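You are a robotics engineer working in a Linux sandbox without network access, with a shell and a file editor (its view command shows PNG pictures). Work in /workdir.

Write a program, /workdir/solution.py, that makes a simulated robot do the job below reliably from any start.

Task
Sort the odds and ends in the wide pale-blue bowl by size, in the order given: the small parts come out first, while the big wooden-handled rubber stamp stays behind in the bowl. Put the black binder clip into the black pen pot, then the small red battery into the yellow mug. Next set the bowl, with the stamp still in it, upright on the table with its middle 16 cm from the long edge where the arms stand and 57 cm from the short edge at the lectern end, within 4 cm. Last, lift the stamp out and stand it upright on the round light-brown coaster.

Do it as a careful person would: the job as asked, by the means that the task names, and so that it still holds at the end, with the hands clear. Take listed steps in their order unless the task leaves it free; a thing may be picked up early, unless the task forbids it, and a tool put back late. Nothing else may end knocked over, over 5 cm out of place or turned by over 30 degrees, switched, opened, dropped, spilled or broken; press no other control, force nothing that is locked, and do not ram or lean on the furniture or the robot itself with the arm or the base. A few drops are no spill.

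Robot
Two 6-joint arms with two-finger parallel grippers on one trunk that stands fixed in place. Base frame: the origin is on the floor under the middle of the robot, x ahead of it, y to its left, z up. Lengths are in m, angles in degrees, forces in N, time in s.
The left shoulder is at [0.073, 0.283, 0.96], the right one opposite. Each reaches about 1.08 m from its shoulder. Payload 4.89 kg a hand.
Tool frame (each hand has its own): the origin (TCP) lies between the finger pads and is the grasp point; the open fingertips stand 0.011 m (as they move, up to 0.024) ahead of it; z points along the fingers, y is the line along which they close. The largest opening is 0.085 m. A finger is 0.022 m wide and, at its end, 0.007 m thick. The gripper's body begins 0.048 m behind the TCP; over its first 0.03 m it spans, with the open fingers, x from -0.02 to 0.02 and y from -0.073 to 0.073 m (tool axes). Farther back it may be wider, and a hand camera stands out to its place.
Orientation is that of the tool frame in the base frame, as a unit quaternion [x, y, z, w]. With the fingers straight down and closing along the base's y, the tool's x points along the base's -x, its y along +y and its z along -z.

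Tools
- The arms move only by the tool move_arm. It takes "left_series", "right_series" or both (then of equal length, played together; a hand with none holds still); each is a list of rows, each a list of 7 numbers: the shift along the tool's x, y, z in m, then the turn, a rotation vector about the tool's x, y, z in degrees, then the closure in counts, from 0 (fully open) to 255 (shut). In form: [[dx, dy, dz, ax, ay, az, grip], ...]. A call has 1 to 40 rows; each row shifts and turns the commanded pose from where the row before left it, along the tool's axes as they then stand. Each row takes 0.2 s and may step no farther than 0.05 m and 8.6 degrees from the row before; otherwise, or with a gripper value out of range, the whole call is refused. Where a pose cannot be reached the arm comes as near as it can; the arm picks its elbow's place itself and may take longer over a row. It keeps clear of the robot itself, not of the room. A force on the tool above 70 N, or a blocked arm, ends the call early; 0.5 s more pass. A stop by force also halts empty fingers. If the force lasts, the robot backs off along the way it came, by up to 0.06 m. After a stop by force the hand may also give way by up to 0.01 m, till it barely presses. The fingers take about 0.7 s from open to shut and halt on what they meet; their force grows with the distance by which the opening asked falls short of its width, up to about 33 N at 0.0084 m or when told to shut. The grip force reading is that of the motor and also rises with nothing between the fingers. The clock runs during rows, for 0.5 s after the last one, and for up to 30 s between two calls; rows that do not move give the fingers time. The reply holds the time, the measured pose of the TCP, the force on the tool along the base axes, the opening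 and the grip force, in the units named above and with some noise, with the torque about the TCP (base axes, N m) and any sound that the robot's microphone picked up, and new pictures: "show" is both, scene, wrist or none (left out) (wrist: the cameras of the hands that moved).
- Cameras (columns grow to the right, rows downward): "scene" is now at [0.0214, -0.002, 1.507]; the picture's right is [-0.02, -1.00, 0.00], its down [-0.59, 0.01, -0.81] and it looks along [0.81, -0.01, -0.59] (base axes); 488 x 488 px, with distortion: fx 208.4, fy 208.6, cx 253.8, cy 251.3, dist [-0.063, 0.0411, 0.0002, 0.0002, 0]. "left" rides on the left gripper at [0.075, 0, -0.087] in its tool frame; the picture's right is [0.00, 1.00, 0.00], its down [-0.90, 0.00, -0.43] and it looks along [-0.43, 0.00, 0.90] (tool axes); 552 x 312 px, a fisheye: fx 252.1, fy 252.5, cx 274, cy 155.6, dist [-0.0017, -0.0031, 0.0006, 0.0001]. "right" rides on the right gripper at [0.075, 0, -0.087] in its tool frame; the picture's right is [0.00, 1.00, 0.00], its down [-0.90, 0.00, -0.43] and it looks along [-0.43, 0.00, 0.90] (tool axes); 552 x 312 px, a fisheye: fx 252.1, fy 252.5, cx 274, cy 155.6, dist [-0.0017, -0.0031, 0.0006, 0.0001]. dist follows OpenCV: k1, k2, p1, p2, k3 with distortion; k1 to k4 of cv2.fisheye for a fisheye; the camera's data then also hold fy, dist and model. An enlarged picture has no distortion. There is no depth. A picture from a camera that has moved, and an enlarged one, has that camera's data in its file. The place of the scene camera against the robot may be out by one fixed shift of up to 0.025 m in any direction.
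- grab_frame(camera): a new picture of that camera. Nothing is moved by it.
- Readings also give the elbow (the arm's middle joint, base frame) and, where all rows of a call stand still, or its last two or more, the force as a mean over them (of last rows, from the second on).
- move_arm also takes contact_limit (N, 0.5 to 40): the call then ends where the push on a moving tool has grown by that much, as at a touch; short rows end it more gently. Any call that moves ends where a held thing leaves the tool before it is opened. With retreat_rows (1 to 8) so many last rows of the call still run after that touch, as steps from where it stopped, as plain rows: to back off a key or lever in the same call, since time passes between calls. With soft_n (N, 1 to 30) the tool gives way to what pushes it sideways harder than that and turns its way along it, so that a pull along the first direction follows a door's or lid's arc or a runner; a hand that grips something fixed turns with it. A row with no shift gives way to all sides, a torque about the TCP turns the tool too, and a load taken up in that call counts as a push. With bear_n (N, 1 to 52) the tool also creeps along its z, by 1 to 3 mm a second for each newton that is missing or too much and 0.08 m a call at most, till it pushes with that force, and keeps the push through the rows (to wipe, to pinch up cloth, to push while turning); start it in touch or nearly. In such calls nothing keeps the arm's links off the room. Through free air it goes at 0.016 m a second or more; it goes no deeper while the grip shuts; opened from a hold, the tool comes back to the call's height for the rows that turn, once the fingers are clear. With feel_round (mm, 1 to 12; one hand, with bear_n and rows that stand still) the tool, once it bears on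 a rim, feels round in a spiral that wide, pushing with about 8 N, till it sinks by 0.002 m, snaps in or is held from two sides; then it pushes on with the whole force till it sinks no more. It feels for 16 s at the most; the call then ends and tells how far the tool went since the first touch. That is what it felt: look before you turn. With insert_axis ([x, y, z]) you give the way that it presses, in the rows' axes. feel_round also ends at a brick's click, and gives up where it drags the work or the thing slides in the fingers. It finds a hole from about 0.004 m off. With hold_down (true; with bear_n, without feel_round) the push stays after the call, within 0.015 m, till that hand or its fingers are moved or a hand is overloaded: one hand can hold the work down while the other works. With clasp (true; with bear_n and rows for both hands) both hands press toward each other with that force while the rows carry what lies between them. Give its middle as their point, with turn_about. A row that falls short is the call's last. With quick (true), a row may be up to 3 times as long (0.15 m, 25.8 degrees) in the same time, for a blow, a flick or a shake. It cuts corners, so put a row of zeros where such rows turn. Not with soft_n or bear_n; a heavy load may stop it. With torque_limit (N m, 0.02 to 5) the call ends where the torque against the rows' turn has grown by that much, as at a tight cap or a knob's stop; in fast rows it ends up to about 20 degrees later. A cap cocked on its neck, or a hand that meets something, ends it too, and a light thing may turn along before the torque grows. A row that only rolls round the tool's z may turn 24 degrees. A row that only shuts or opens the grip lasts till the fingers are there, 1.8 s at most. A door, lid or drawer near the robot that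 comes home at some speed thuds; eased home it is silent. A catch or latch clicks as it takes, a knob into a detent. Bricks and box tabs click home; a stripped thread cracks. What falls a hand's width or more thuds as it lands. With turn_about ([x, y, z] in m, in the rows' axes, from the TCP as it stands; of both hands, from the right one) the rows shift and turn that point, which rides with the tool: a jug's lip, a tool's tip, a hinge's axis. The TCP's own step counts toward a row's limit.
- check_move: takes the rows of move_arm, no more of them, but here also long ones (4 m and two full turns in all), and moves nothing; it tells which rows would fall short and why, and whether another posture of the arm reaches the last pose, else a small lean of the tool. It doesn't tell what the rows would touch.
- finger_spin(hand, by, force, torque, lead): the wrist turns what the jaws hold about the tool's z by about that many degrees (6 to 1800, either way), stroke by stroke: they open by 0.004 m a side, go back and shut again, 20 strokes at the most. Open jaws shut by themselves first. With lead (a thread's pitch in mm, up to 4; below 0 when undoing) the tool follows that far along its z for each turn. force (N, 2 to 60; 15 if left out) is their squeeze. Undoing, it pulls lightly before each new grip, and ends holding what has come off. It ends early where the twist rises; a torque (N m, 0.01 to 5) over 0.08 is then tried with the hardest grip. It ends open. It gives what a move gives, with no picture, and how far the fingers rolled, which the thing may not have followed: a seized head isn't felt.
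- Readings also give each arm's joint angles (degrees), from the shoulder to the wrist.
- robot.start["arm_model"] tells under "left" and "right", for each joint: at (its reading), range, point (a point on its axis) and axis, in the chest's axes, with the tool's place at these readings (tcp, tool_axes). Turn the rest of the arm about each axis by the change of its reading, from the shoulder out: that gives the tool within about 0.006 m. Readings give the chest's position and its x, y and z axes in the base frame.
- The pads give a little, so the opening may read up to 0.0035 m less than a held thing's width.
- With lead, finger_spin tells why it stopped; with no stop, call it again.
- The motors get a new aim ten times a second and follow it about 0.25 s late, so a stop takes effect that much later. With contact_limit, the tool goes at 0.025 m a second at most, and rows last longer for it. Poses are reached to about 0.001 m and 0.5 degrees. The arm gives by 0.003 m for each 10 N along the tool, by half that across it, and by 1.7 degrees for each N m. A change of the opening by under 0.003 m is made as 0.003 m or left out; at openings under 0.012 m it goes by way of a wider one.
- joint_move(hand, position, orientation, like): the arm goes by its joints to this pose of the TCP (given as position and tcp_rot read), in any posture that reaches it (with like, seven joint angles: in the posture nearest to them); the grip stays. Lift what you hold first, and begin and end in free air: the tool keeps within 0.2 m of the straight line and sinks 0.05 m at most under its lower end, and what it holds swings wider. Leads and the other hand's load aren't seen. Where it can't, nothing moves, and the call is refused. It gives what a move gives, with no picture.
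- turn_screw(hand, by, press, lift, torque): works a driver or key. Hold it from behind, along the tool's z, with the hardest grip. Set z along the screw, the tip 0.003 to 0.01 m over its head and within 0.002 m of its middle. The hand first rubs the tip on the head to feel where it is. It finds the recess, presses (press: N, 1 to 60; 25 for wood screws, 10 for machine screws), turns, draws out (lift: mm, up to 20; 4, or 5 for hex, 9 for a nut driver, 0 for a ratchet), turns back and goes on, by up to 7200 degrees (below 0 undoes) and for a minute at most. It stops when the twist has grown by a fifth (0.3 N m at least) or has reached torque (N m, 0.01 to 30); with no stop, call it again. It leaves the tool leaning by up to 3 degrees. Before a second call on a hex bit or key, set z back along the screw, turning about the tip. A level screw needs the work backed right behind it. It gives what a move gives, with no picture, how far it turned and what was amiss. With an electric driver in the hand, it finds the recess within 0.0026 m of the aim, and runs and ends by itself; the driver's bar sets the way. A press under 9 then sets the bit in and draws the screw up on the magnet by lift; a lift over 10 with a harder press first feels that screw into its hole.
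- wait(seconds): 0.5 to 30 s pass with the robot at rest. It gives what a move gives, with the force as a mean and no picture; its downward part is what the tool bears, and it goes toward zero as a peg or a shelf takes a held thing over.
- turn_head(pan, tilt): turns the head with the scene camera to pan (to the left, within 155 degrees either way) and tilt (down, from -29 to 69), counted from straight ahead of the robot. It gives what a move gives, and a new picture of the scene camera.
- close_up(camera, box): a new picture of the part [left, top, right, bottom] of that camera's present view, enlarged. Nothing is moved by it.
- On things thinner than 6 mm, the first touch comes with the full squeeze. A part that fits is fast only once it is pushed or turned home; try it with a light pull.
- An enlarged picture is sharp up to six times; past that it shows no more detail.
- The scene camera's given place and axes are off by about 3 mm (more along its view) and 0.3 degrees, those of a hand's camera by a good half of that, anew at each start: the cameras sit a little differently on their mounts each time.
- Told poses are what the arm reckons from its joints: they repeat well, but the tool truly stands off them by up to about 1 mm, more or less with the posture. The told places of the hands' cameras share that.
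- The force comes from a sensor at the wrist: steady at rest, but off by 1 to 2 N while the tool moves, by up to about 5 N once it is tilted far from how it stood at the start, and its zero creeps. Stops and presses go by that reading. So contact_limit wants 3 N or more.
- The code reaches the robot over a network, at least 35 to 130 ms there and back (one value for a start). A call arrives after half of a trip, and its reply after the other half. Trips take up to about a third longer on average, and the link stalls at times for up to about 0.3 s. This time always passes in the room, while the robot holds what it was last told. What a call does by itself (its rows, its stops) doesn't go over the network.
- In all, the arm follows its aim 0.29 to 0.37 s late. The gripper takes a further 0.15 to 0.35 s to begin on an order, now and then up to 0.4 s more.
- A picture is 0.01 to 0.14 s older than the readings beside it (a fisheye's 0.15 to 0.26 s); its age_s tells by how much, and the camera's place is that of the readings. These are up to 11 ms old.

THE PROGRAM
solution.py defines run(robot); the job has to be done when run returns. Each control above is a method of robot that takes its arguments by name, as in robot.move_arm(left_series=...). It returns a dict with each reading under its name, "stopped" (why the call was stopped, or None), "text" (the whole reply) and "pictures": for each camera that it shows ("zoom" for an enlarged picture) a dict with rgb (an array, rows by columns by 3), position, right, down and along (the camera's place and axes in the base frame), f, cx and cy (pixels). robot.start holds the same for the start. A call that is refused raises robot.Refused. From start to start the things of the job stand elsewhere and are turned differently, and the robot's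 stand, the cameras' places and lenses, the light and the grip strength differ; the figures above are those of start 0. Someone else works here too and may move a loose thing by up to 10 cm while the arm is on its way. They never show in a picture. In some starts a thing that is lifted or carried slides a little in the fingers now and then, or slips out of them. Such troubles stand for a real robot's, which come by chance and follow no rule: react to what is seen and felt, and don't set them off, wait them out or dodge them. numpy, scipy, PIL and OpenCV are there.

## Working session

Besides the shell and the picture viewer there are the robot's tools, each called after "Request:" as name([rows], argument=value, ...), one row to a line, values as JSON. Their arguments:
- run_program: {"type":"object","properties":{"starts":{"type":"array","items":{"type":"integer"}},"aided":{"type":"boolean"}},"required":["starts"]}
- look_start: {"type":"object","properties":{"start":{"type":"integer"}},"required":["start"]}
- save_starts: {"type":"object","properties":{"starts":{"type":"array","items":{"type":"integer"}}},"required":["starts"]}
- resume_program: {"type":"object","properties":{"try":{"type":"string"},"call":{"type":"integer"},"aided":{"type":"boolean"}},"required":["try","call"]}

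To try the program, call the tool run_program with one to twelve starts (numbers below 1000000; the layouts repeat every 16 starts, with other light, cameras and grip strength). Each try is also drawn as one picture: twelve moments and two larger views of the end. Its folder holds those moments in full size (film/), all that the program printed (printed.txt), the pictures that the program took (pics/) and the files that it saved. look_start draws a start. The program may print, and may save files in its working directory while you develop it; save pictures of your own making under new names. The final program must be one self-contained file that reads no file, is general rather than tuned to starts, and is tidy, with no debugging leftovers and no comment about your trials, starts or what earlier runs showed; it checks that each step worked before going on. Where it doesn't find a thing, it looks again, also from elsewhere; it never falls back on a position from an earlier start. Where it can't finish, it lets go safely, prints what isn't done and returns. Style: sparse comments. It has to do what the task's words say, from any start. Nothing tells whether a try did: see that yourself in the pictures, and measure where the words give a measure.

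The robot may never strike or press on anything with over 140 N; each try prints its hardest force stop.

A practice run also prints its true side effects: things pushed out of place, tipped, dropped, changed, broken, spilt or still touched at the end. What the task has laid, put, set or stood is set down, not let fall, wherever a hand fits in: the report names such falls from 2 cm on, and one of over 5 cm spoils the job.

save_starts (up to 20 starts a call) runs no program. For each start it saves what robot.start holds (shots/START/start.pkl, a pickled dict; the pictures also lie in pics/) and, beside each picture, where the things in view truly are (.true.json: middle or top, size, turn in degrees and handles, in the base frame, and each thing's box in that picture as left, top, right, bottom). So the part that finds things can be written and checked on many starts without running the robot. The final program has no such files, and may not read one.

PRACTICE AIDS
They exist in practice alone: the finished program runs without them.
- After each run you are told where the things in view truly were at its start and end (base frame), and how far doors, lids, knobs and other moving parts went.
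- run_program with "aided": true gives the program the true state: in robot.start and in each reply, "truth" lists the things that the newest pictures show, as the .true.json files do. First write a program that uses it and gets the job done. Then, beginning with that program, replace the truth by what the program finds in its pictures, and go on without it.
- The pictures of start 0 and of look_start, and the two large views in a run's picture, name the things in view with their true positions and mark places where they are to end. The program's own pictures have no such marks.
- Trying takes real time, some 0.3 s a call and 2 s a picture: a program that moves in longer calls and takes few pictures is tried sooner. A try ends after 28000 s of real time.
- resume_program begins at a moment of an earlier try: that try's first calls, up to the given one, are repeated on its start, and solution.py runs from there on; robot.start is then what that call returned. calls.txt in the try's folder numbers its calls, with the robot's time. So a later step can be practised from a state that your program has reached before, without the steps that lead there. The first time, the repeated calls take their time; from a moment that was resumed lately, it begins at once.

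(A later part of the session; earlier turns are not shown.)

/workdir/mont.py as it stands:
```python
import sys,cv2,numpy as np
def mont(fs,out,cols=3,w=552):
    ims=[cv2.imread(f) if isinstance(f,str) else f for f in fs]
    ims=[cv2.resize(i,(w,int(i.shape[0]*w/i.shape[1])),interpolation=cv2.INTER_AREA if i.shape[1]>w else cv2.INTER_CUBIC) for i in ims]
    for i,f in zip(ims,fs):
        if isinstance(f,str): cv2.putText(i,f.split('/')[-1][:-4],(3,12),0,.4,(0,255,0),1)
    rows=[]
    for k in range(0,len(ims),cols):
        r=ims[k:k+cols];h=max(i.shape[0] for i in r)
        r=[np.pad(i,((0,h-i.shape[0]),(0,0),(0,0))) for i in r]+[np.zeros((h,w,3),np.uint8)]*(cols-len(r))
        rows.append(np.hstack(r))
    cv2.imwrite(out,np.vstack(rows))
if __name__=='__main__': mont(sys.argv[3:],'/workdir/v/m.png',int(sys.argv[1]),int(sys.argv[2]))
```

Request:
run_program(starts=[48,49,50,51,52,53,54,55,56,57,60,63], aided=true)

```text
start 48: the program ran to its end; ended at 257 s after 103 calls; force stops 0; side effects: none; picture: runs/031_start48/film.png
truly, at the start (base frame, m): binder clip middle [0.85, 0.038, 0.762], turned -1.0 degrees; pen pot middle [0.936, 0.173, 0.799], turned -68.0 degrees; rechargeable cell middle [0.841, -0.016, 0.761], turned 0.0 degrees; mug middle [0.743, -0.335, 0.797], turned -32.0 degrees; rinsing bowl middle [0.85, 0.0, 0.783], turned 0.0 degrees; meeting table top [0.94, -0.243, 0.75], turned 0.0 degrees; rubber stamp middle [0.881, -0.005, 0.792], turned 0.0 degrees; coaster middle [1.028, 0.041, 0.753], turned -114.0 degrees; water glass middle [0.71, 0.43, 0.81], turned 0.0 degrees
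truly, at the end (base frame, m): binder clip middle [0.931, 0.178, 0.762], turned 50.0 degrees; pen pot middle [0.935, 0.172, 0.799], turned -67.0 degrees; rechargeable cell middle [0.73, -0.324, 0.764], turned -32.0 degrees; mug middle [0.743, -0.335, 0.797], turned -32.0 degrees; rinsing bowl middle [0.737, 0.215, 0.783], turned 2.0 degrees; meeting table top [0.94, -0.243, 0.75], turned 0.0 degrees; rubber stamp middle [1.026, 0.042, 0.794], turned 120.0 degrees; coaster middle [1.028, 0.041, 0.753], turned -114.0 degrees; water glass middle [0.71, 0.43, 0.81], turned 0.0 degrees
truly, parts that move: phone stopwatch key slides from 0 (shut) to 1 (open) mm: -0 at the start, -0 to -0 on the way, -0 at the end; speech length dial turns from 0 (shut) to 180 (open) degrees: 0 at the start, 0 to 0 on the way, 0 at the end; start and stop key slides from 0 (shut) to 2 (open) mm: -0 at the start, -0 to -0 on the way, -0 at the end; timer power switch slides from 0 (shut) to 12 (open) mm: 0 at the start, 0 to 0 on the way, 0 at the end
All done.

start 49: the program ran to its end; ended at 314 s after 143 calls; force stops 0; side effects: none; picture: runs/031_start49/film.png
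truly, at the start (base frame, m): binder clip middle [0.85, 0.038, 0.762], turned -1.0 degrees; pen pot middle [0.936, 0.223, 0.799], turned -140.0 degrees; rechargeable cell middle [0.841, -0.016, 0.761], turned 0.0 degrees; mug middle [0.777, -0.301, 0.797], turned -142.0 degrees; rinsing bowl middle [0.85, 0.0, 0.783], turned 0.0 degrees; meeting table top [0.94, -0.243, 0.75], turned 0.0 degrees; rubber stamp middle [0.881, -0.005, 0.792], turned 0.0 degrees; coaster middle [1.032, 0.036, 0.753], turned 173.0 degrees; tall glass middle [0.93, -0.25, 0.825], turned 0.0 degrees; water glass middle [0.71, 0.43, 0.81], turned 0.0 degrees
truly, at the end (base frame, m): binder clip middle [0.936, 0.232, 0.762], turned 35.0 degrees; pen pot middle [0.935, 0.222, 0.799], turned -140.0 degrees; rechargeable cell middle [0.786, -0.282, 0.764], turned -35.0 degrees; mug middle [0.777, -0.301, 0.797], turned -142.0 degrees; rinsing bowl middle [0.85, 0.0, 0.783], turned 0.0 degrees; meeting table top [0.94, -0.243, 0.75], turned 0.0 degrees; rubber stamp middle [0.881, -0.005, 0.792], turned 0.0 degrees; coaster middle [1.032, 0.036, 0.753], turned 173.0 degrees; water glass middle [0.71, 0.43, 0.81], turned 0.0 degrees
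truly, parts that move: phone stopwatch key slides from 0 (shut) to 1 (open) mm: -0 at the start, -0 to -0 on the way, -0 at the end; speech length dial turns from 0 (shut) to 180 (open) degrees: 0 at the start, 0 to 0 on the way, 0 at the end; reset key slides from 0 (shut) to 2 (open) mm: -0 at the start, -0 to -0 on the way, -0 at the end; start and stop key slides from 0 (shut) to 2 (open) mm: -0 at the start, -0 to -0 on the way, -0 at the end; timer power switch slides from 0 (shut) to 12 (open) mm: 0 at the start, 0 to 0 on the way, 0 at the end; orange microphone switch slides from 0 (shut) to 10 (open) mm: -0 at the start, -0 to -0 on the way, -0 at the end; bell plunger slides from 0 (shut) to 6 (open) mm: -0 at the start, -0 to -0 on the way, -0 at the end
Stopped: the mug is not to be seen.
Not done: the battery is not in the mug; the bowl is not in its place; the stamp does not stand on the coaster.

start 50: the program ran to its end; ended at 248 s after 104 calls; force stops 0; side effects: none; picture: runs/031_start50/film.png
truly, at the start (base frame, m): binder clip middle [0.8, 0.088, 0.762], turned -1.0 degrees; pen pot middle [0.968, 0.235, 0.799], turned -48.0 degrees; rechargeable cell middle [0.791, 0.034, 0.761], turned 0.0 degrees; mug middle [0.644, -0.323, 0.797], turned -44.0 degrees; rinsing bowl middle [0.8, 0.05, 0.783], turned 0.0 degrees; meeting table top [0.89, -0.192, 0.75], turned 0.0 degrees; rubber stamp middle [0.831, 0.045, 0.792], turned 0.0 degrees; coaster middle [0.97, 0.101, 0.753], turned 71.0 degrees; water glass middle [0.66, 0.48, 0.81], turned 0.0 degrees
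truly, at the end (base frame, m): binder clip middle [0.962, 0.236, 0.762], turned 25.0 degrees; pen pot middle [0.966, 0.235, 0.799], turned -47.0 degrees; rechargeable cell middle [0.641, -0.314, 0.764], turned -30.0 degrees; mug middle [0.644, -0.324, 0.797], turned -44.0 degrees; rinsing bowl middle [0.695, 0.26, 0.783], turned -4.0 degrees; meeting table top [0.89, -0.192, 0.75], turned 0.0 degrees; rubber stamp middle [0.97, 0.099, 0.794], turned -30.0 degrees; coaster middle [0.97, 0.101, 0.753], turned 71.0 degrees; water glass middle [0.66, 0.48, 0.81], turned 0.0 degrees; agenda middle [0.66, 0.632, 0.75], its own corners [[0.562, 0.549, 0.751], [0.771, 0.567, 0.75], [0.758, 0.715, 0.75], [0.549, 0.697, 0.75]], 100% lying open
truly, parts that move: phone stopwatch key slides from 0 (shut) to 1 (open) mm: -0 at the start, -0 to -0 on the way, -0 at the end; speech length dial turns from 0 (shut) to 180 (open) degrees: 0 at the start, 0 to 0 on the way, 0 at the end; start and stop key slides from 0 (shut) to 2 (open) mm: -0 at the start, -0 to -0 on the way, -0 at the end; reset key slides from 0 (shut) to 2 (open) mm: -0 at the start, -0 to -0 on the way, -0 at the end; timer power switch slides from 0 (shut) to 12 (open) mm: 0 at the start, 0 to 0 on the way, 0 at the end
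All done.

start 51: the program ran to its end; ended at 241 s after 104 calls; force stops 0; side effects: none; picture: runs/031_start51/film.png
truly, at the start (base frame, m): binder clip middle [0.75, 0.138, 0.762], turned -1.0 degrees; pen pot middle [0.837, 0.418, 0.799], turned 93.0 degrees; rechargeable cell middle [0.741, 0.084, 0.761], turned 0.0 degrees; mug middle [0.669, -0.093, 0.797], turned -98.0 degrees; rinsing bowl middle [0.75, 0.1, 0.783], turned 0.0 degrees; meeting table top [0.84, -0.143, 0.75], turned 0.0 degrees; rubber stamp middle [0.781, 0.095, 0.792], turned 0.0 degrees; coaster middle [0.931, 0.188, 0.753], turned -173.0 degrees; water glass middle [0.61, 0.53, 0.81], turned 0.0 degrees; tall glass middle [0.83, -0.15, 0.825], turned 0.0 degrees; orange-ringed microphone middle [0.8, -0.387, 0.772], turned 90.0 degrees
truly, at the end (base frame, m): binder clip middle [0.829, 0.418, 0.762], turned 33.0 degrees; pen pot middle [0.836, 0.417, 0.799], turned 93.0 degrees; rechargeable cell middle [0.67, -0.08, 0.764], turned -26.0 degrees; mug middle [0.669, -0.093, 0.797], turned -98.0 degrees; rinsing bowl middle [0.639, 0.312, 0.783], turned 0.0 degrees; meeting table top [0.84, -0.143, 0.75], turned 0.0 degrees; rubber stamp middle [0.931, 0.188, 0.794], turned 0.0 degrees; coaster middle [0.931, 0.188, 0.753], turned -173.0 degrees; water glass middle [0.61, 0.53, 0.81], turned 0.0 degrees; bell plunger middle [0.6, -0.75, 0.809], slid to -0.0 (shut 0.0, open 0.006); agenda middle [0.61, 0.682, 0.75], its own corners [[0.512, 0.599, 0.751], [0.721, 0.617, 0.75], [0.708, 0.765, 0.75], [0.499, 0.747, 0.75]], 100% lying open
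truly, parts that move: bell plunger slides from 0 (shut) to 6 (open) mm: -0 at the start, -0 to -0 on the way, -0 at the end; phone stopwatch key slides from 0 (shut) to 1 (open) mm: -0 at the start, -0 to -0 on the way, -0 at the end; speech length dial turns from 0 (shut) to 180 (open) degrees: 0 at the start, 0 to 0 on the way, 0 at the end; start and stop key slides from 0 (shut) to 2 (open) mm: -0 at the start, -0 to -0 on the way, -0 at the end; timer power switch slides from 0 (shut) to 12 (open) mm: 0 at the start, 0 to 0 on the way, 0 at the end; reset key slides from 0 (shut) to 2 (open) mm: -0 at the start, -0 to -0 on the way, -0 at the end
All done.

start 52: the program ran to its end; ended at 261 s after 106 calls; force stops 0; side effects: none; picture: runs/031_start52/film.png
truly, at the start (base frame, m): binder clip middle [0.8, 0.088, 0.762], turned -1.0 degrees; pen pot middle [0.857, 0.442, 0.799], turned -100.0 degrees; rechargeable cell middle [0.791, 0.034, 0.761], turned 0.0 degrees; mug middle [0.643, -0.114, 0.797], turned -145.0 degrees; rinsing bowl middle [0.8, 0.05, 0.783], turned 0.0 degrees; meeting table top [0.89, -0.192, 0.75], turned 0.0 degrees; rubber stamp middle [0.831, 0.045, 0.792], turned 0.0 degrees; coaster middle [0.99, 0.055, 0.753], turned 0.0 degrees; water glass middle [0.66, 0.48, 0.81], turned 0.0 degrees; agenda middle [0.66, 0.632, 0.75], its own corners [[0.562, 0.549, 0.751], [0.771, 0.567, 0.75], [0.758, 0.715, 0.75], [0.549, 0.697, 0.75]], 100% lying open; sugar sachet middle [0.815, 0.575, 0.752], turned -35.0 degrees; tall glass middle [0.88, -0.2, 0.825], turned 0.0 degrees; marker cap middle [0.704, 0.733, 0.76], turned -79.0 degrees
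truly, at the end (base frame, m): binder clip middle [0.855, 0.449, 0.762], turned 30.0 degrees; pen pot middle [0.857, 0.442, 0.799], turned -100.0 degrees; rechargeable cell middle [0.654, -0.11, 0.764], turned 30.0 degrees; mug middle [0.643, -0.114, 0.797], turned -145.0 degrees; rinsing bowl middle [0.695, 0.259, 0.783], turned -4.0 degrees; meeting table top [0.89, -0.192, 0.75], turned 0.0 degrees; rubber stamp middle [0.988, 0.055, 0.794], turned 0.0 degrees; coaster middle [0.99, 0.055, 0.753], turned 0.0 degrees; water glass middle [0.66, 0.48, 0.81], turned 0.0 degrees; agenda middle [0.66, 0.632, 0.75], its own corners [[0.562, 0.549, 0.751], [0.771, 0.567, 0.75], [0.758, 0.715, 0.75], [0.549, 0.697, 0.75]], 100% lying open
truly, parts that move: phone stopwatch key slides from 0 (shut) to 1 (open) mm: -0 at the start, -0 to -0 on the way, -0 at the end; speech length dial turns from 0 (shut) to 180 (open) degrees: 0 at the start, 0 to 0 on the way, 0 at the end; start and stop key slides from 0 (shut) to 2 (open) mm: -0 at the start, -0 to -0 on the way, -0 at the end; timer power switch slides from 0 (shut) to 12 (open) mm: 0 at the start, 0 to 0 on the way, 0 at the end; reset key slides from 0 (shut) to 2 (open) mm: -0 at the start, -0 to -0 on the way, -0 at the end
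All done.

start 53: the program ran to its end; ended at 240 s after 106 calls; force stops 0; side effects: none; picture: runs/031_start53/film.png
truly, at the start (base frame, m): binder clip middle [0.75, 0.138, 0.762], turned -1.0 degrees; pen pot middle [0.852, 0.378, 0.799], turned -176.0 degrees; rechargeable cell middle [0.741, 0.084, 0.761], turned 0.0 degrees; mug middle [0.535, -0.025, 0.797], turned 114.0 degrees; rinsing bowl middle [0.75, 0.1, 0.783], turned 0.0 degrees; meeting table top [0.84, -0.143, 0.75], turned 0.0 degrees; rubber stamp middle [0.781, 0.095, 0.792], turned 0.0 degrees; coaster middle [0.938, 0.244, 0.753], turned -81.0 degrees; water glass middle [0.61, 0.53, 0.81], turned 0.0 degrees
truly, at the end (base frame, m): binder clip middle [0.848, 0.385, 0.762], turned 7.0 degrees; pen pot middle [0.85, 0.377, 0.799], turned -177.0 degrees; rechargeable cell middle [0.54, -0.041, 0.764], turned -31.0 degrees; mug middle [0.535, -0.025, 0.797], turned 114.0 degrees; rinsing bowl middle [0.645, 0.306, 0.783], turned -4.0 degrees; meeting table top [0.84, -0.143, 0.75], turned 0.0 degrees; rubber stamp middle [0.938, 0.243, 0.794], turned -31.0 degrees; coaster middle [0.938, 0.244, 0.753], turned -81.0 degrees; water glass middle [0.61, 0.53, 0.81], turned 0.0 degrees; bell plunger middle [0.6, -0.75, 0.809], slid to -0.0 (shut 0.0, open 0.006); agenda middle [0.61, 0.682, 0.75], its own corners [[0.512, 0.599, 0.751], [0.721, 0.617, 0.75], [0.708, 0.765, 0.75], [0.499, 0.747, 0.75]], 100% lying open
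truly, parts that move: bell plunger slides from 0 (shut) to 6 (open) mm: -0 at the start, -0 to -0 on the way, -0 at the end; phone stopwatch key slides from 0 (shut) to 1 (open) mm: -0 at the start, -0 to -0 on the way, -0 at the end; speech length dial turns from 0 (shut) to 180 (open) degrees: 0 at the start, 0 to 0 on the way, 0 at the end; start and stop key slides from 0 (shut) to 2 (open) mm: -0 at the start, -0 to -0 on the way, -0 at the end; timer power switch slides from 0 (shut) to 12 (open) mm: 0 at the start, 0 to 0 on the way, 0 at the end; reset key slides from 0 (shut) to 2 (open) mm: -0 at the start, -0 to -0 on the way, -0 at the end
All done.

start 54: the program ran to its end; ended at 258 s after 104 calls; force stops 0; side effects: none; picture: runs/031_start54/film.png
truly, at the start (base frame, m): binder clip middle [0.85, 0.088, 0.762], turned -1.0 degrees; pen pot middle [0.92, 0.419, 0.799], turned 22.0 degrees; rechargeable cell middle [0.841, 0.034, 0.761], turned 0.0 degrees; mug middle [0.634, -0.315, 0.797], turned -11.0 degrees; rinsing bowl middle [0.85, 0.05, 0.783], turned 0.0 degrees; meeting table top [0.94, -0.192, 0.75], turned 0.0 degrees; rubber stamp middle [0.881, 0.045, 0.792], turned 0.0 degrees; coaster middle [1.021, 0.105, 0.753], turned -41.0 degrees; water glass middle [0.71, 0.48, 0.81], turned 0.0 degrees
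truly, at the end (base frame, m): binder clip middle [0.914, 0.422, 0.762], turned 8.0 degrees; pen pot middle [0.917, 0.419, 0.799], turned 23.0 degrees; rechargeable cell middle [0.618, -0.317, 0.764], turned -28.0 degrees; mug middle [0.633, -0.315, 0.797], turned -11.0 degrees; rinsing bowl middle [0.742, 0.258, 0.783], turned -4.0 degrees; meeting table top [0.94, -0.192, 0.75], turned 0.0 degrees; rubber stamp middle [1.022, 0.104, 0.794], turned 20.0 degrees; coaster middle [1.021, 0.105, 0.753], turned -42.0 degrees; water glass middle [0.71, 0.48, 0.81], turned 0.0 degrees
truly, parts that move: phone stopwatch key slides from 0 (shut) to 1 (open) mm: -0 at the start, -0 to -0 on the way, -0 at the end; speech length dial turns from 0 (shut) to 180 (open) degrees: 0 at the start, 0 to 0 on the way, 0 at the end; timer power switch slides from 0 (shut) to 12 (open) mm: 0 at the start, 0 to 0 on the way, 0 at the end; reset key slides from 0 (shut) to 2 (open) mm: -0 at the start, -0 to -0 on the way, -0 at the end; start and stop key slides from 0 (shut) to 2 (open) mm: -0 at the start, -0 to -0 on the way, -0 at the end
All done.

start 55: the program ran to its end; ended at 257 s after 108 calls; force stops 0; side effects: none; picture: runs/031_start55/film.png
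truly, at the start (base frame, m): binder clip middle [0.8, 0.138, 0.762], turned -1.0 degrees; pen pot middle [0.82, 0.5, 0.799], turned -177.0 degrees; rechargeable cell middle [0.791, 0.084, 0.761], turned 0.0 degrees; mug middle [0.646, -0.073, 0.797], turned 50.0 degrees; rinsing bowl middle [0.8, 0.1, 0.783], turned 0.0 degrees; meeting table top [0.89, -0.143, 0.75], turned 0.0 degrees; rubber stamp middle [0.831, 0.095, 0.792], turned 0.0 degrees; coaster middle [0.991, 0.202, 0.753], turned -88.0 degrees; water glass middle [0.66, 0.53, 0.81], turned 0.0 degrees; tall glass middle [0.88, -0.15, 0.825], turned 0.0 degrees
truly, at the end (base frame, m): binder clip middle [0.811, 0.503, 0.762], turned 29.0 degrees; pen pot middle [0.818, 0.499, 0.799], turned -177.0 degrees; rechargeable cell middle [0.633, -0.081, 0.764], turned -31.0 degrees; mug middle [0.646, -0.073, 0.797], turned 50.0 degrees; rinsing bowl middle [0.682, 0.313, 0.783], turned 5.0 degrees; meeting table top [0.89, -0.143, 0.75], turned 0.0 degrees; rubber stamp middle [0.991, 0.203, 0.794], turned 1.0 degrees; coaster middle [0.991, 0.202, 0.753], turned -88.0 degrees; water glass middle [0.66, 0.53, 0.81], turned 0.0 degrees
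truly, parts that move: bell plunger slides from 0 (shut) to 6 (open) mm: -0 at the start, -0 to -0 on the way, -0 at the end; phone stopwatch key slides from 0 (shut) to 1 (open) mm: -0 at the start, -0 to -0 on the way, -0 at the end; speech length dial turns from 0 (shut) to 180 (open) degrees: 0 at the start, 0 to 0 on the way, 0 at the end; start and stop key slides from 0 (shut) to 2 (open) mm: -0 at the start, -0 to -0 on the way, -0 at the end; timer power switch slides from 0 (shut) to 12 (open) mm: 0 at the start, 0 to 0 on the way, 0 at the end; reset key slides from 0 (shut) to 2 (open) mm: -0 at the start, -0 to -0 on the way, -0 at the end
All done.

start 56: the program ran to its end; ended at 256 s after 105 calls; force stops 0; side effects: none; picture: runs/031_start56/film.png
truly, at the start (base frame, m): binder clip middle [0.85, 0.138, 0.762], turned -1.0 degrees; pen pot middle [0.933, 0.262, 0.799], turned 176.0 degrees; rechargeable cell middle [0.841, 0.084, 0.761], turned 0.0 degrees; mug middle [0.749, -0.347, 0.797], turned -110.0 degrees; rinsing bowl middle [0.85, 0.1, 0.783], turned 0.0 degrees; meeting table top [0.94, -0.143, 0.75], turned 0.0 degrees; rubber stamp middle [0.881, 0.095, 0.792], turned 0.0 degrees; coaster middle [1.04, 0.105, 0.753], turned 0.0 degrees; water glass middle [0.71, 0.53, 0.81], turned 0.0 degrees
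truly, at the end (base frame, m): binder clip middle [0.919, 0.258, 0.77], turned -152.0 degrees; pen pot middle [0.934, 0.263, 0.799], turned 176.0 degrees; rechargeable cell middle [0.745, -0.325, 0.764], turned 145.0 degrees; mug middle [0.749, -0.347, 0.797], turned -110.0 degrees; rinsing bowl middle [0.736, 0.312, 0.783], turned 3.0 degrees; meeting table top [0.94, -0.143, 0.75], turned 0.0 degrees; rubber stamp middle [1.04, 0.105, 0.794], turned 20.0 degrees; coaster middle [1.04, 0.105, 0.753], turned 0.0 degrees; water glass middle [0.71, 0.53, 0.81], turned 0.0 degrees
truly, parts that move: phone stopwatch key slides from 0 (shut) to 1 (open) mm: -0 at the start, -0 to -0 on the way, -0 at the end; speech length dial turns from 0 (shut) to 180 (open) degrees: 0 at the start, 0 to 0 on the way, 0 at the end; start and stop key slides from 0 (shut) to 2 (open) mm: -0 at the start, -0 to -0 on the way, -0 at the end; reset key slides from 0 (shut) to 2 (open) mm: -0 at the start, -0 to -0 on the way, -0 at the end; bell plunger slides from 0 (shut) to 6 (open) mm: -0 at the start, -0 to -0 on the way, -0 at the end; timer power switch slides from 0 (shut) to 12 (open) mm: 0 at the start, 0 to 0 on the way, 0 at the end
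All done.

start 57: the program ran to its end; ended at 252 s after 107 calls; force stops 0; side effects: none; picture: runs/031_start57/film.png
truly, at the start (base frame, m): binder clip middle [0.85, 0.038, 0.762], turned -1.0 degrees; pen pot middle [0.952, 0.395, 0.799], turned -69.0 degrees; rechargeable cell middle [0.841, -0.016, 0.761], turned 0.0 degrees; mug middle [0.745, -0.168, 0.797], turned 115.0 degrees; rinsing bowl middle [0.85, 0.0, 0.783], turned 0.0 degrees; meeting table top [0.94, -0.243, 0.75], turned 0.0 degrees; rubber stamp middle [0.881, -0.005, 0.792], turned 0.0 degrees; coaster middle [0.94, 0.157, 0.753], turned 8.0 degrees; water glass middle [0.71, 0.43, 0.81], turned 0.0 degrees; tall glass middle [0.93, -0.25, 0.825], turned 0.0 degrees
truly, at the end (base frame, m): binder clip middle [0.948, 0.403, 0.762], turned 34.0 degrees; pen pot middle [0.952, 0.395, 0.799], turned -69.0 degrees; rechargeable cell middle [0.745, -0.183, 0.764], turned 32.0 degrees; mug middle [0.745, -0.168, 0.797], turned 115.0 degrees; rinsing bowl middle [0.742, 0.217, 0.783], turned 0.0 degrees; meeting table top [0.94, -0.243, 0.75], turned 0.0 degrees; rubber stamp middle [0.941, 0.159, 0.794], turned -61.0 degrees; coaster middle [0.94, 0.157, 0.753], turned 8.0 degrees; water glass middle [0.71, 0.43, 0.81], turned 0.0 degrees
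truly, parts that move: phone stopwatch key slides from 0 (shut) to 1 (open) mm: -0 at the start, -0 to -0 on the way, -0 at the end; speech length dial turns from 0 (shut) to 180 (open) degrees: 0 at the start, 0 to 0 on the way, 0 at the end; start and stop key slides from 0 (shut) to 2 (open) mm: -0 at the start, -0 to -0 on the way, -0 at the end; reset key slides from 0 (shut) to 2 (open) mm: -0 at the start, -0 to -0 on the way, -0 at the end; timer power switch slides from 0 (shut) to 12 (open) mm: 0 at the start, 0 to 0 on the way, 0 at the end
All done.

start 60: the program ran to its end; ended at 254 s after 104 calls; force stops 0; side effects: none; picture: runs/031_start60/film.png
truly, at the start (base frame, m): binder clip middle [0.8, 0.088, 0.762], turned -1.0 degrees; pen pot middle [0.846, 0.479, 0.799], turned 35.0 degrees; rechargeable cell middle [0.791, 0.034, 0.761], turned 0.0 degrees; mug middle [0.743, -0.118, 0.797], turned 120.0 degrees; rinsing bowl middle [0.8, 0.05, 0.783], turned 0.0 degrees; meeting table top [0.89, -0.192, 0.75], turned 0.0 degrees; rubber stamp middle [0.831, 0.045, 0.792], turned 0.0 degrees; coaster middle [0.982, 0.14, 0.753], turned -126.0 degrees; water glass middle [0.66, 0.48, 0.81], turned 0.0 degrees
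truly, at the end (base frame, m): binder clip middle [0.842, 0.484, 0.762], turned 33.0 degrees; pen pot middle [0.846, 0.479, 0.799], turned 35.0 degrees; mug middle [0.743, -0.118, 0.797], turned 121.0 degrees; rinsing bowl middle [0.69, 0.264, 0.783], turned 1.0 degrees; meeting table top [0.89, -0.192, 0.75], turned 0.0 degrees; rubber stamp middle [0.983, 0.141, 0.794], turned 0.0 degrees; coaster middle [0.982, 0.14, 0.753], turned -126.0 degrees; water glass middle [0.66, 0.48, 0.81], turned 0.0 degrees; agenda middle [0.66, 0.632, 0.75], its own corners [[0.562, 0.549, 0.751], [0.771, 0.567, 0.75], [0.758, 0.715, 0.75], [0.549, 0.697, 0.75]], 100% lying open
truly, parts that move: phone stopwatch key slides from 0 (shut) to 1 (open) mm: -0 at the start, -0 to -0 on the way, -0 at the end; speech length dial turns from 0 (shut) to 180 (open) degrees: 0 at the start, 0 to 0 on the way, 0 at the end; start and stop key slides from 0 (shut) to 2 (open) mm: -0 at the start, -0 to -0 on the way, -0 at the end
All done.

start 63: the program ran to its end; ended at 331 s after 134 calls; force stops 0; side effects: none; picture: runs/031_start63/film.png
truly, at the start (base frame, m): binder clip middle [0.8, 0.088, 0.762], turned -1.0 degrees; pen pot middle [0.804, 0.435, 0.799], turned -146.0 degrees; rechargeable cell middle [0.791, 0.034, 0.761], turned 0.0 degrees; mug middle [0.581, -0.283, 0.797], turned -159.0 degrees; rinsing bowl middle [0.8, 0.05, 0.783], turned 0.0 degrees; meeting table top [0.89, -0.192, 0.75], turned 0.0 degrees; rubber stamp middle [0.831, 0.045, 0.792], turned 0.0 degrees; coaster middle [0.98, 0.197, 0.753], turned -59.0 degrees; water glass middle [0.66, 0.48, 0.81], turned 0.0 degrees
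truly, at the end (base frame, m): binder clip middle [0.804, 0.437, 0.762], turned 77.0 degrees; pen pot middle [0.804, 0.435, 0.799], turned -146.0 degrees; rechargeable cell middle [0.595, -0.276, 0.764], turned -27.0 degrees; mug middle [0.581, -0.283, 0.797], turned -159.0 degrees; rinsing bowl middle [0.693, 0.259, 0.783], turned -4.0 degrees; meeting table top [0.89, -0.192, 0.75], turned 0.0 degrees; rubber stamp middle [0.98, 0.195, 0.794], turned -20.0 degrees; coaster middle [0.98, 0.197, 0.753], turned -59.0 degrees; water glass middle [0.66, 0.48, 0.81], turned 0.0 degrees; agenda middle [0.66, 0.632, 0.75], its own corners [[0.562, 0.549, 0.751], [0.771, 0.567, 0.75], [0.758, 0.715, 0.75], [0.549, 0.697, 0.75]], 100% lying open
truly, parts that move: phone stopwatch key slides from 0 (shut) to 1 (open) mm: -0 at the start, -0 to -0 on the way, -0 at the end; speech length dial turns from 0 (shut) to 180 (open) degrees: 0 at the start, 0 to 0 on the way, 0 at the end; start and stop key slides from 0 (shut) to 2 (open) mm: -0 at the start, -0 to -0 on the way, -0 at the end; timer power switch slides from 0 (shut) to 12 (open) mm: 0 at the start, 0 to 0 on the way, 0 at the end
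All done.
```

```bash
cd /workdir; grep -n "mug" runs/031_start49/out.txt | cut -c1-150 | head -60; grep -h "sag" -B1 runs/031_start*/out.txt | grep -v '^--' | paste - - | cut -c1-140; python mont.py 6 275 $(ls runs/031_start49/pics/*_zoom.png | sed -n 12,35p)
```

```text
8:       11 mug NO  0.69 0.14 [0.936, 0.229, 0.75]  err [144.4, 518.3]
9:       11 mug ok  0.33 0.65 [0.788, -0.282, 0.75]  err [-4.0, 8.1]
10:       11 mug ok  0.39 0.89 [0.794, -0.283, 0.75]  err [2.1, 6.4]
54: 73.4 #31 find_round right mug
55:       34 mug NO  0.57 0.28 [0.791, -0.291, 0.75]  err [-0.8, -1.9]
56:       36 mug ok  0.65 0.45 [0.791, -0.292, 0.75]  err [-0.7, -1.9]
57:       38 mug NO  0.55 0.31 [0.791, -0.291, 0.75]  err [-0.7, -1.8]
58:       40 mug ok  0.56 0.54 [0.792, -0.292, 0.75]  err [0.7, -2.1]
59:       42 mug NO  0.48 0.28 [0.791, -0.291, 0.75]  err [-0.4, -1.6]
60:       44 mug ok  0.52 0.58 [0.791, -0.292, 0.75]  err [-1.1, -2.1]
61:       46 mug ok  0.32 0.64 [0.793, -0.291, 0.75]  err [0.9, -1.3]
71:    -> choose battery mug right score 4.5/-0.8 at [0.842, -0.04, 0.782] z [-0.07, 0.07, -1.0] w 0.014 cpu 1.8
84:144.9 #62 look_into right battery mug
85:144.9 #62 find_round right mug
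86:       64 mug NO  0.43 0.26 [0.79, -0.291, 0.75]  err [-1.2, -1.6]
87:       66 mug ok  0.48 0.61 [0.791, -0.291, 0.75]  err [-0.2, -1.1]
88:       68 mug NO  0.42 0.38 [0.791, -0.291, 0.75]  err [-0.9, -1.8]
89:       70 mug ok  0.53 0.56 [0.791, -0.292, 0.75]  err [-0.9, -2.5]
90:       72 mug NO  0.47 0.35 [0.79, -0.291, 0.75]  err [-1.2, -1.4]
91:       74 mug ok  0.40 0.69 [0.792, -0.292, 0.75]  err [0.6, -1.9]
92:       76 mug NO  0.47 0.22 [0.791, -0.291, 0.75]  err [-1.0, -1.7]
93:       78 mug ok  0.51 0.93 [0.791, -0.291, 0.75]  err [-0.6, -1.5]
94:       80 mug NO  0.43 0.21 [0.791, -0.291, 0.75]  err [-0.6, -1.8]
95:       82 mug NO  0.10 0.50 [0.754, -0.161, 0.75]  err [-37.2, 128.6]
100:       85 mug NO  0.04 0.66 [0.93, -0.502, 0.75]  err [138.4, -212.2]
101:       87 mug NO  0.07 0.55 [0.746, -0.539, 0.75]  err [-46.1, -248.9]
102:       89 mug NO  0.17 0.48 [1.093, -0.379, 0.75]  err [301.9, -89.5]
103:       91 mug NO  0.03 0.73 [1.025, -0.169, 0.75]  err [233.1, 120.4]
104:       93 mug NO  0.15 1.00 [1.06, -0.49, 0.75]  err [268.9, -199.9]
105:       97 mug NO  0.09 0.82 [0.855, 0.05, 0.75]  err [63.2, 339.8]
106:       99 mug NO  0.09 0.66 [0.647, 0.127, 0.75]  err [-144.6, 416.9]
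110:       103 mug NO  0.10 0.59 [0.943, -0.713, 0.75]  err [151.7, -423.6]
112:       105 mug NO  0.31 0.48 [0.701, -0.864, 0.75]  err [-90.8, -574.8]
113:       109 mug NO  0.11 0.57 [1.069, 0.112, 0.75]  err [277.5, 402.1]
117:       113 mug NO  0.05 0.80 [1.008, -0.714, 0.75]  err [216.2, -424.2]
119:       118 mug ok  0.55 0.57 [0.936, 0.22, 0.75]  err [144.9, 510.0]
120:       123 mug NO  0.45 0.00 [0.935, 0.221, 0.75]  err [143.8, 511.1]
121:       128 mug NO  0.07 0.81 [0.645, 0.306, 0.75]  err [-146.6, 595.6]
122:       130 mug NO  0.07 1.00 [1.058, 0.302, 0.75]  err [266.8, 591.9]
123:       132 mug NO  0.05 0.55 [0.805, 0.538, 0.75]  err [13.4, 827.9]
124:       134 mug NO  0.09 0.99 [0.685, 0.525, 0.75]  err [-107.0, 815.1]
125:       136 mug NO  0.08 0.60 [1.05, 0.452, 0.75]  err [258.7, 741.2]
126:       138 mug NO  0.15 0.53 [0.909, 0.586, 0.75]  err [117.1, 875.4]
127:       140 mug NO  0.15 0.95 [0.693, 0.644, 0.75]  err [-98.3, 933.6]
128:       142 mug NO  0.12 0.56 [1.054, 0.606, 0.75]  err [262.1, 895.2]
129:   !! find_round right mug Stuck the mug is not to be seen
130:   !! look_into right battery mug Stuck the mug is not to be seen
       87 stamp ok  0.38 0.61 [0.767, 0.213, 0.846] tilt 0 err [0.4, 0.4, 0.4]	    -> sag 0.0
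       88 stamp ok  0.45 0.82 [0.722, 0.251, 0.845] tilt 0 err [-2.6, 0.4, 0.9]	    -> sag 0.0
       88 stamp ok  0.49 0.85 [0.669, 0.306, 0.846] tilt 1 err [-1.2, -1.2, 1.8]	    -> sag 0.0
       89 stamp ok  0.51 0.71 [0.728, 0.25, 0.836] tilt 1 err [2.1, -2.9, -2.1]	    -> sag 8.4
       89 stamp ok  0.39 0.76 [0.673, 0.296, 0.846] tilt 0 err [-2.4, -1.6, 1.9]	    -> sag 0.0
       88 stamp ok  0.45 0.74 [0.773, 0.251, 0.844] tilt 0 err [0.1, -0.1, -0.6]	    -> sag 0.0
       92 stamp ok  0.45 0.82 [0.704, 0.315, 0.843] tilt 0 err [-1.4, 0.9, -1.0]	    -> sag 0.0
       89 stamp ok  0.49 0.79 [0.767, 0.309, 0.844] tilt 0 err [2.2, -0.4, -0.9]	    -> sag 0.0
       91 stamp ok  0.39 0.57 [0.774, 0.215, 0.847] tilt 0 err [0.6, 1.7, 1.4]	    -> sag 0.0
       88 stamp ok  0.49 0.67 [0.719, 0.26, 0.844] tilt 0 err [-2.5, -0.0, 0.7]	    -> sag 0.0
       118 stamp ok  0.48 0.74 [0.723, 0.251, 0.845] tilt 1 err [-0.8, -1.5, 0.9]	    -> sag 0.0
```

View /workdir/v/m.png

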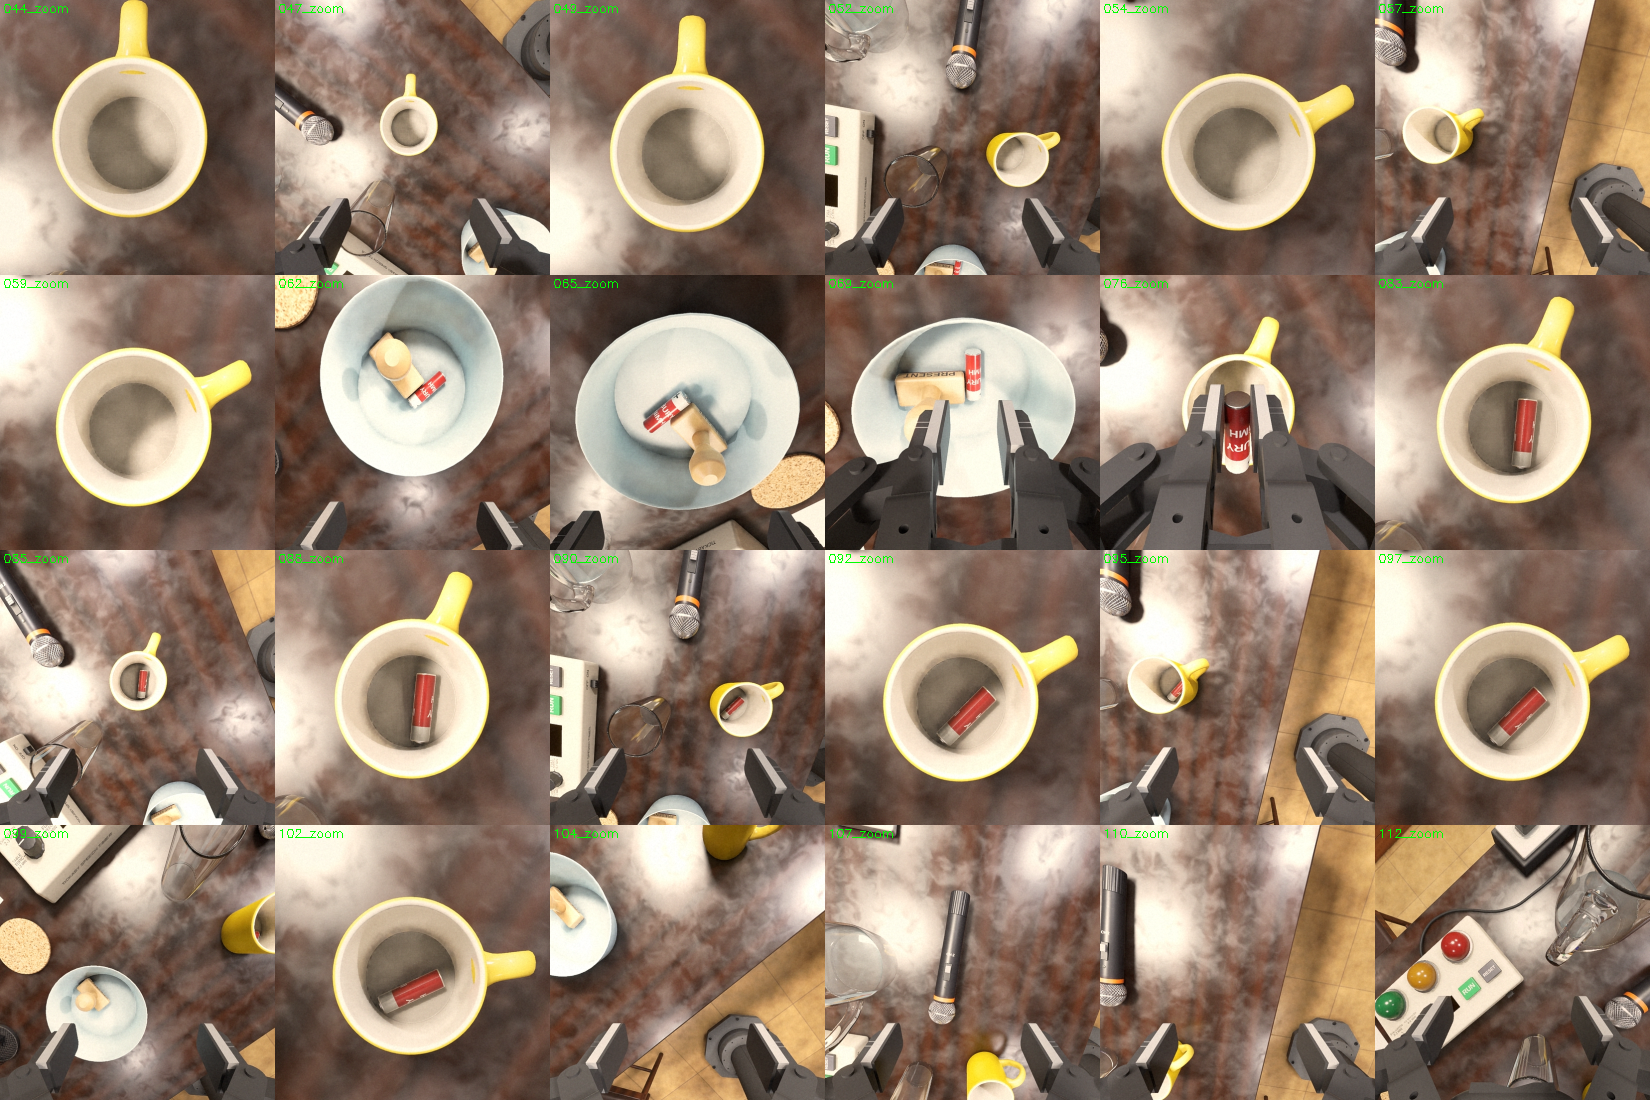

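```bash
cd /workdir; ls shots | wc -l; ls shots | tr '\n' ' '; python mont.py 3 552 runs/031_start49/pics/000_{left,right,scene}.png runs/027_start113/pics/000_{left,right,scene}.png runs/027_start121/pics/000_{left,right,scene}.png
```

```text
16
0 1 10 11 12 13 14 15 2 3 4 5 6 7 8 9 
```

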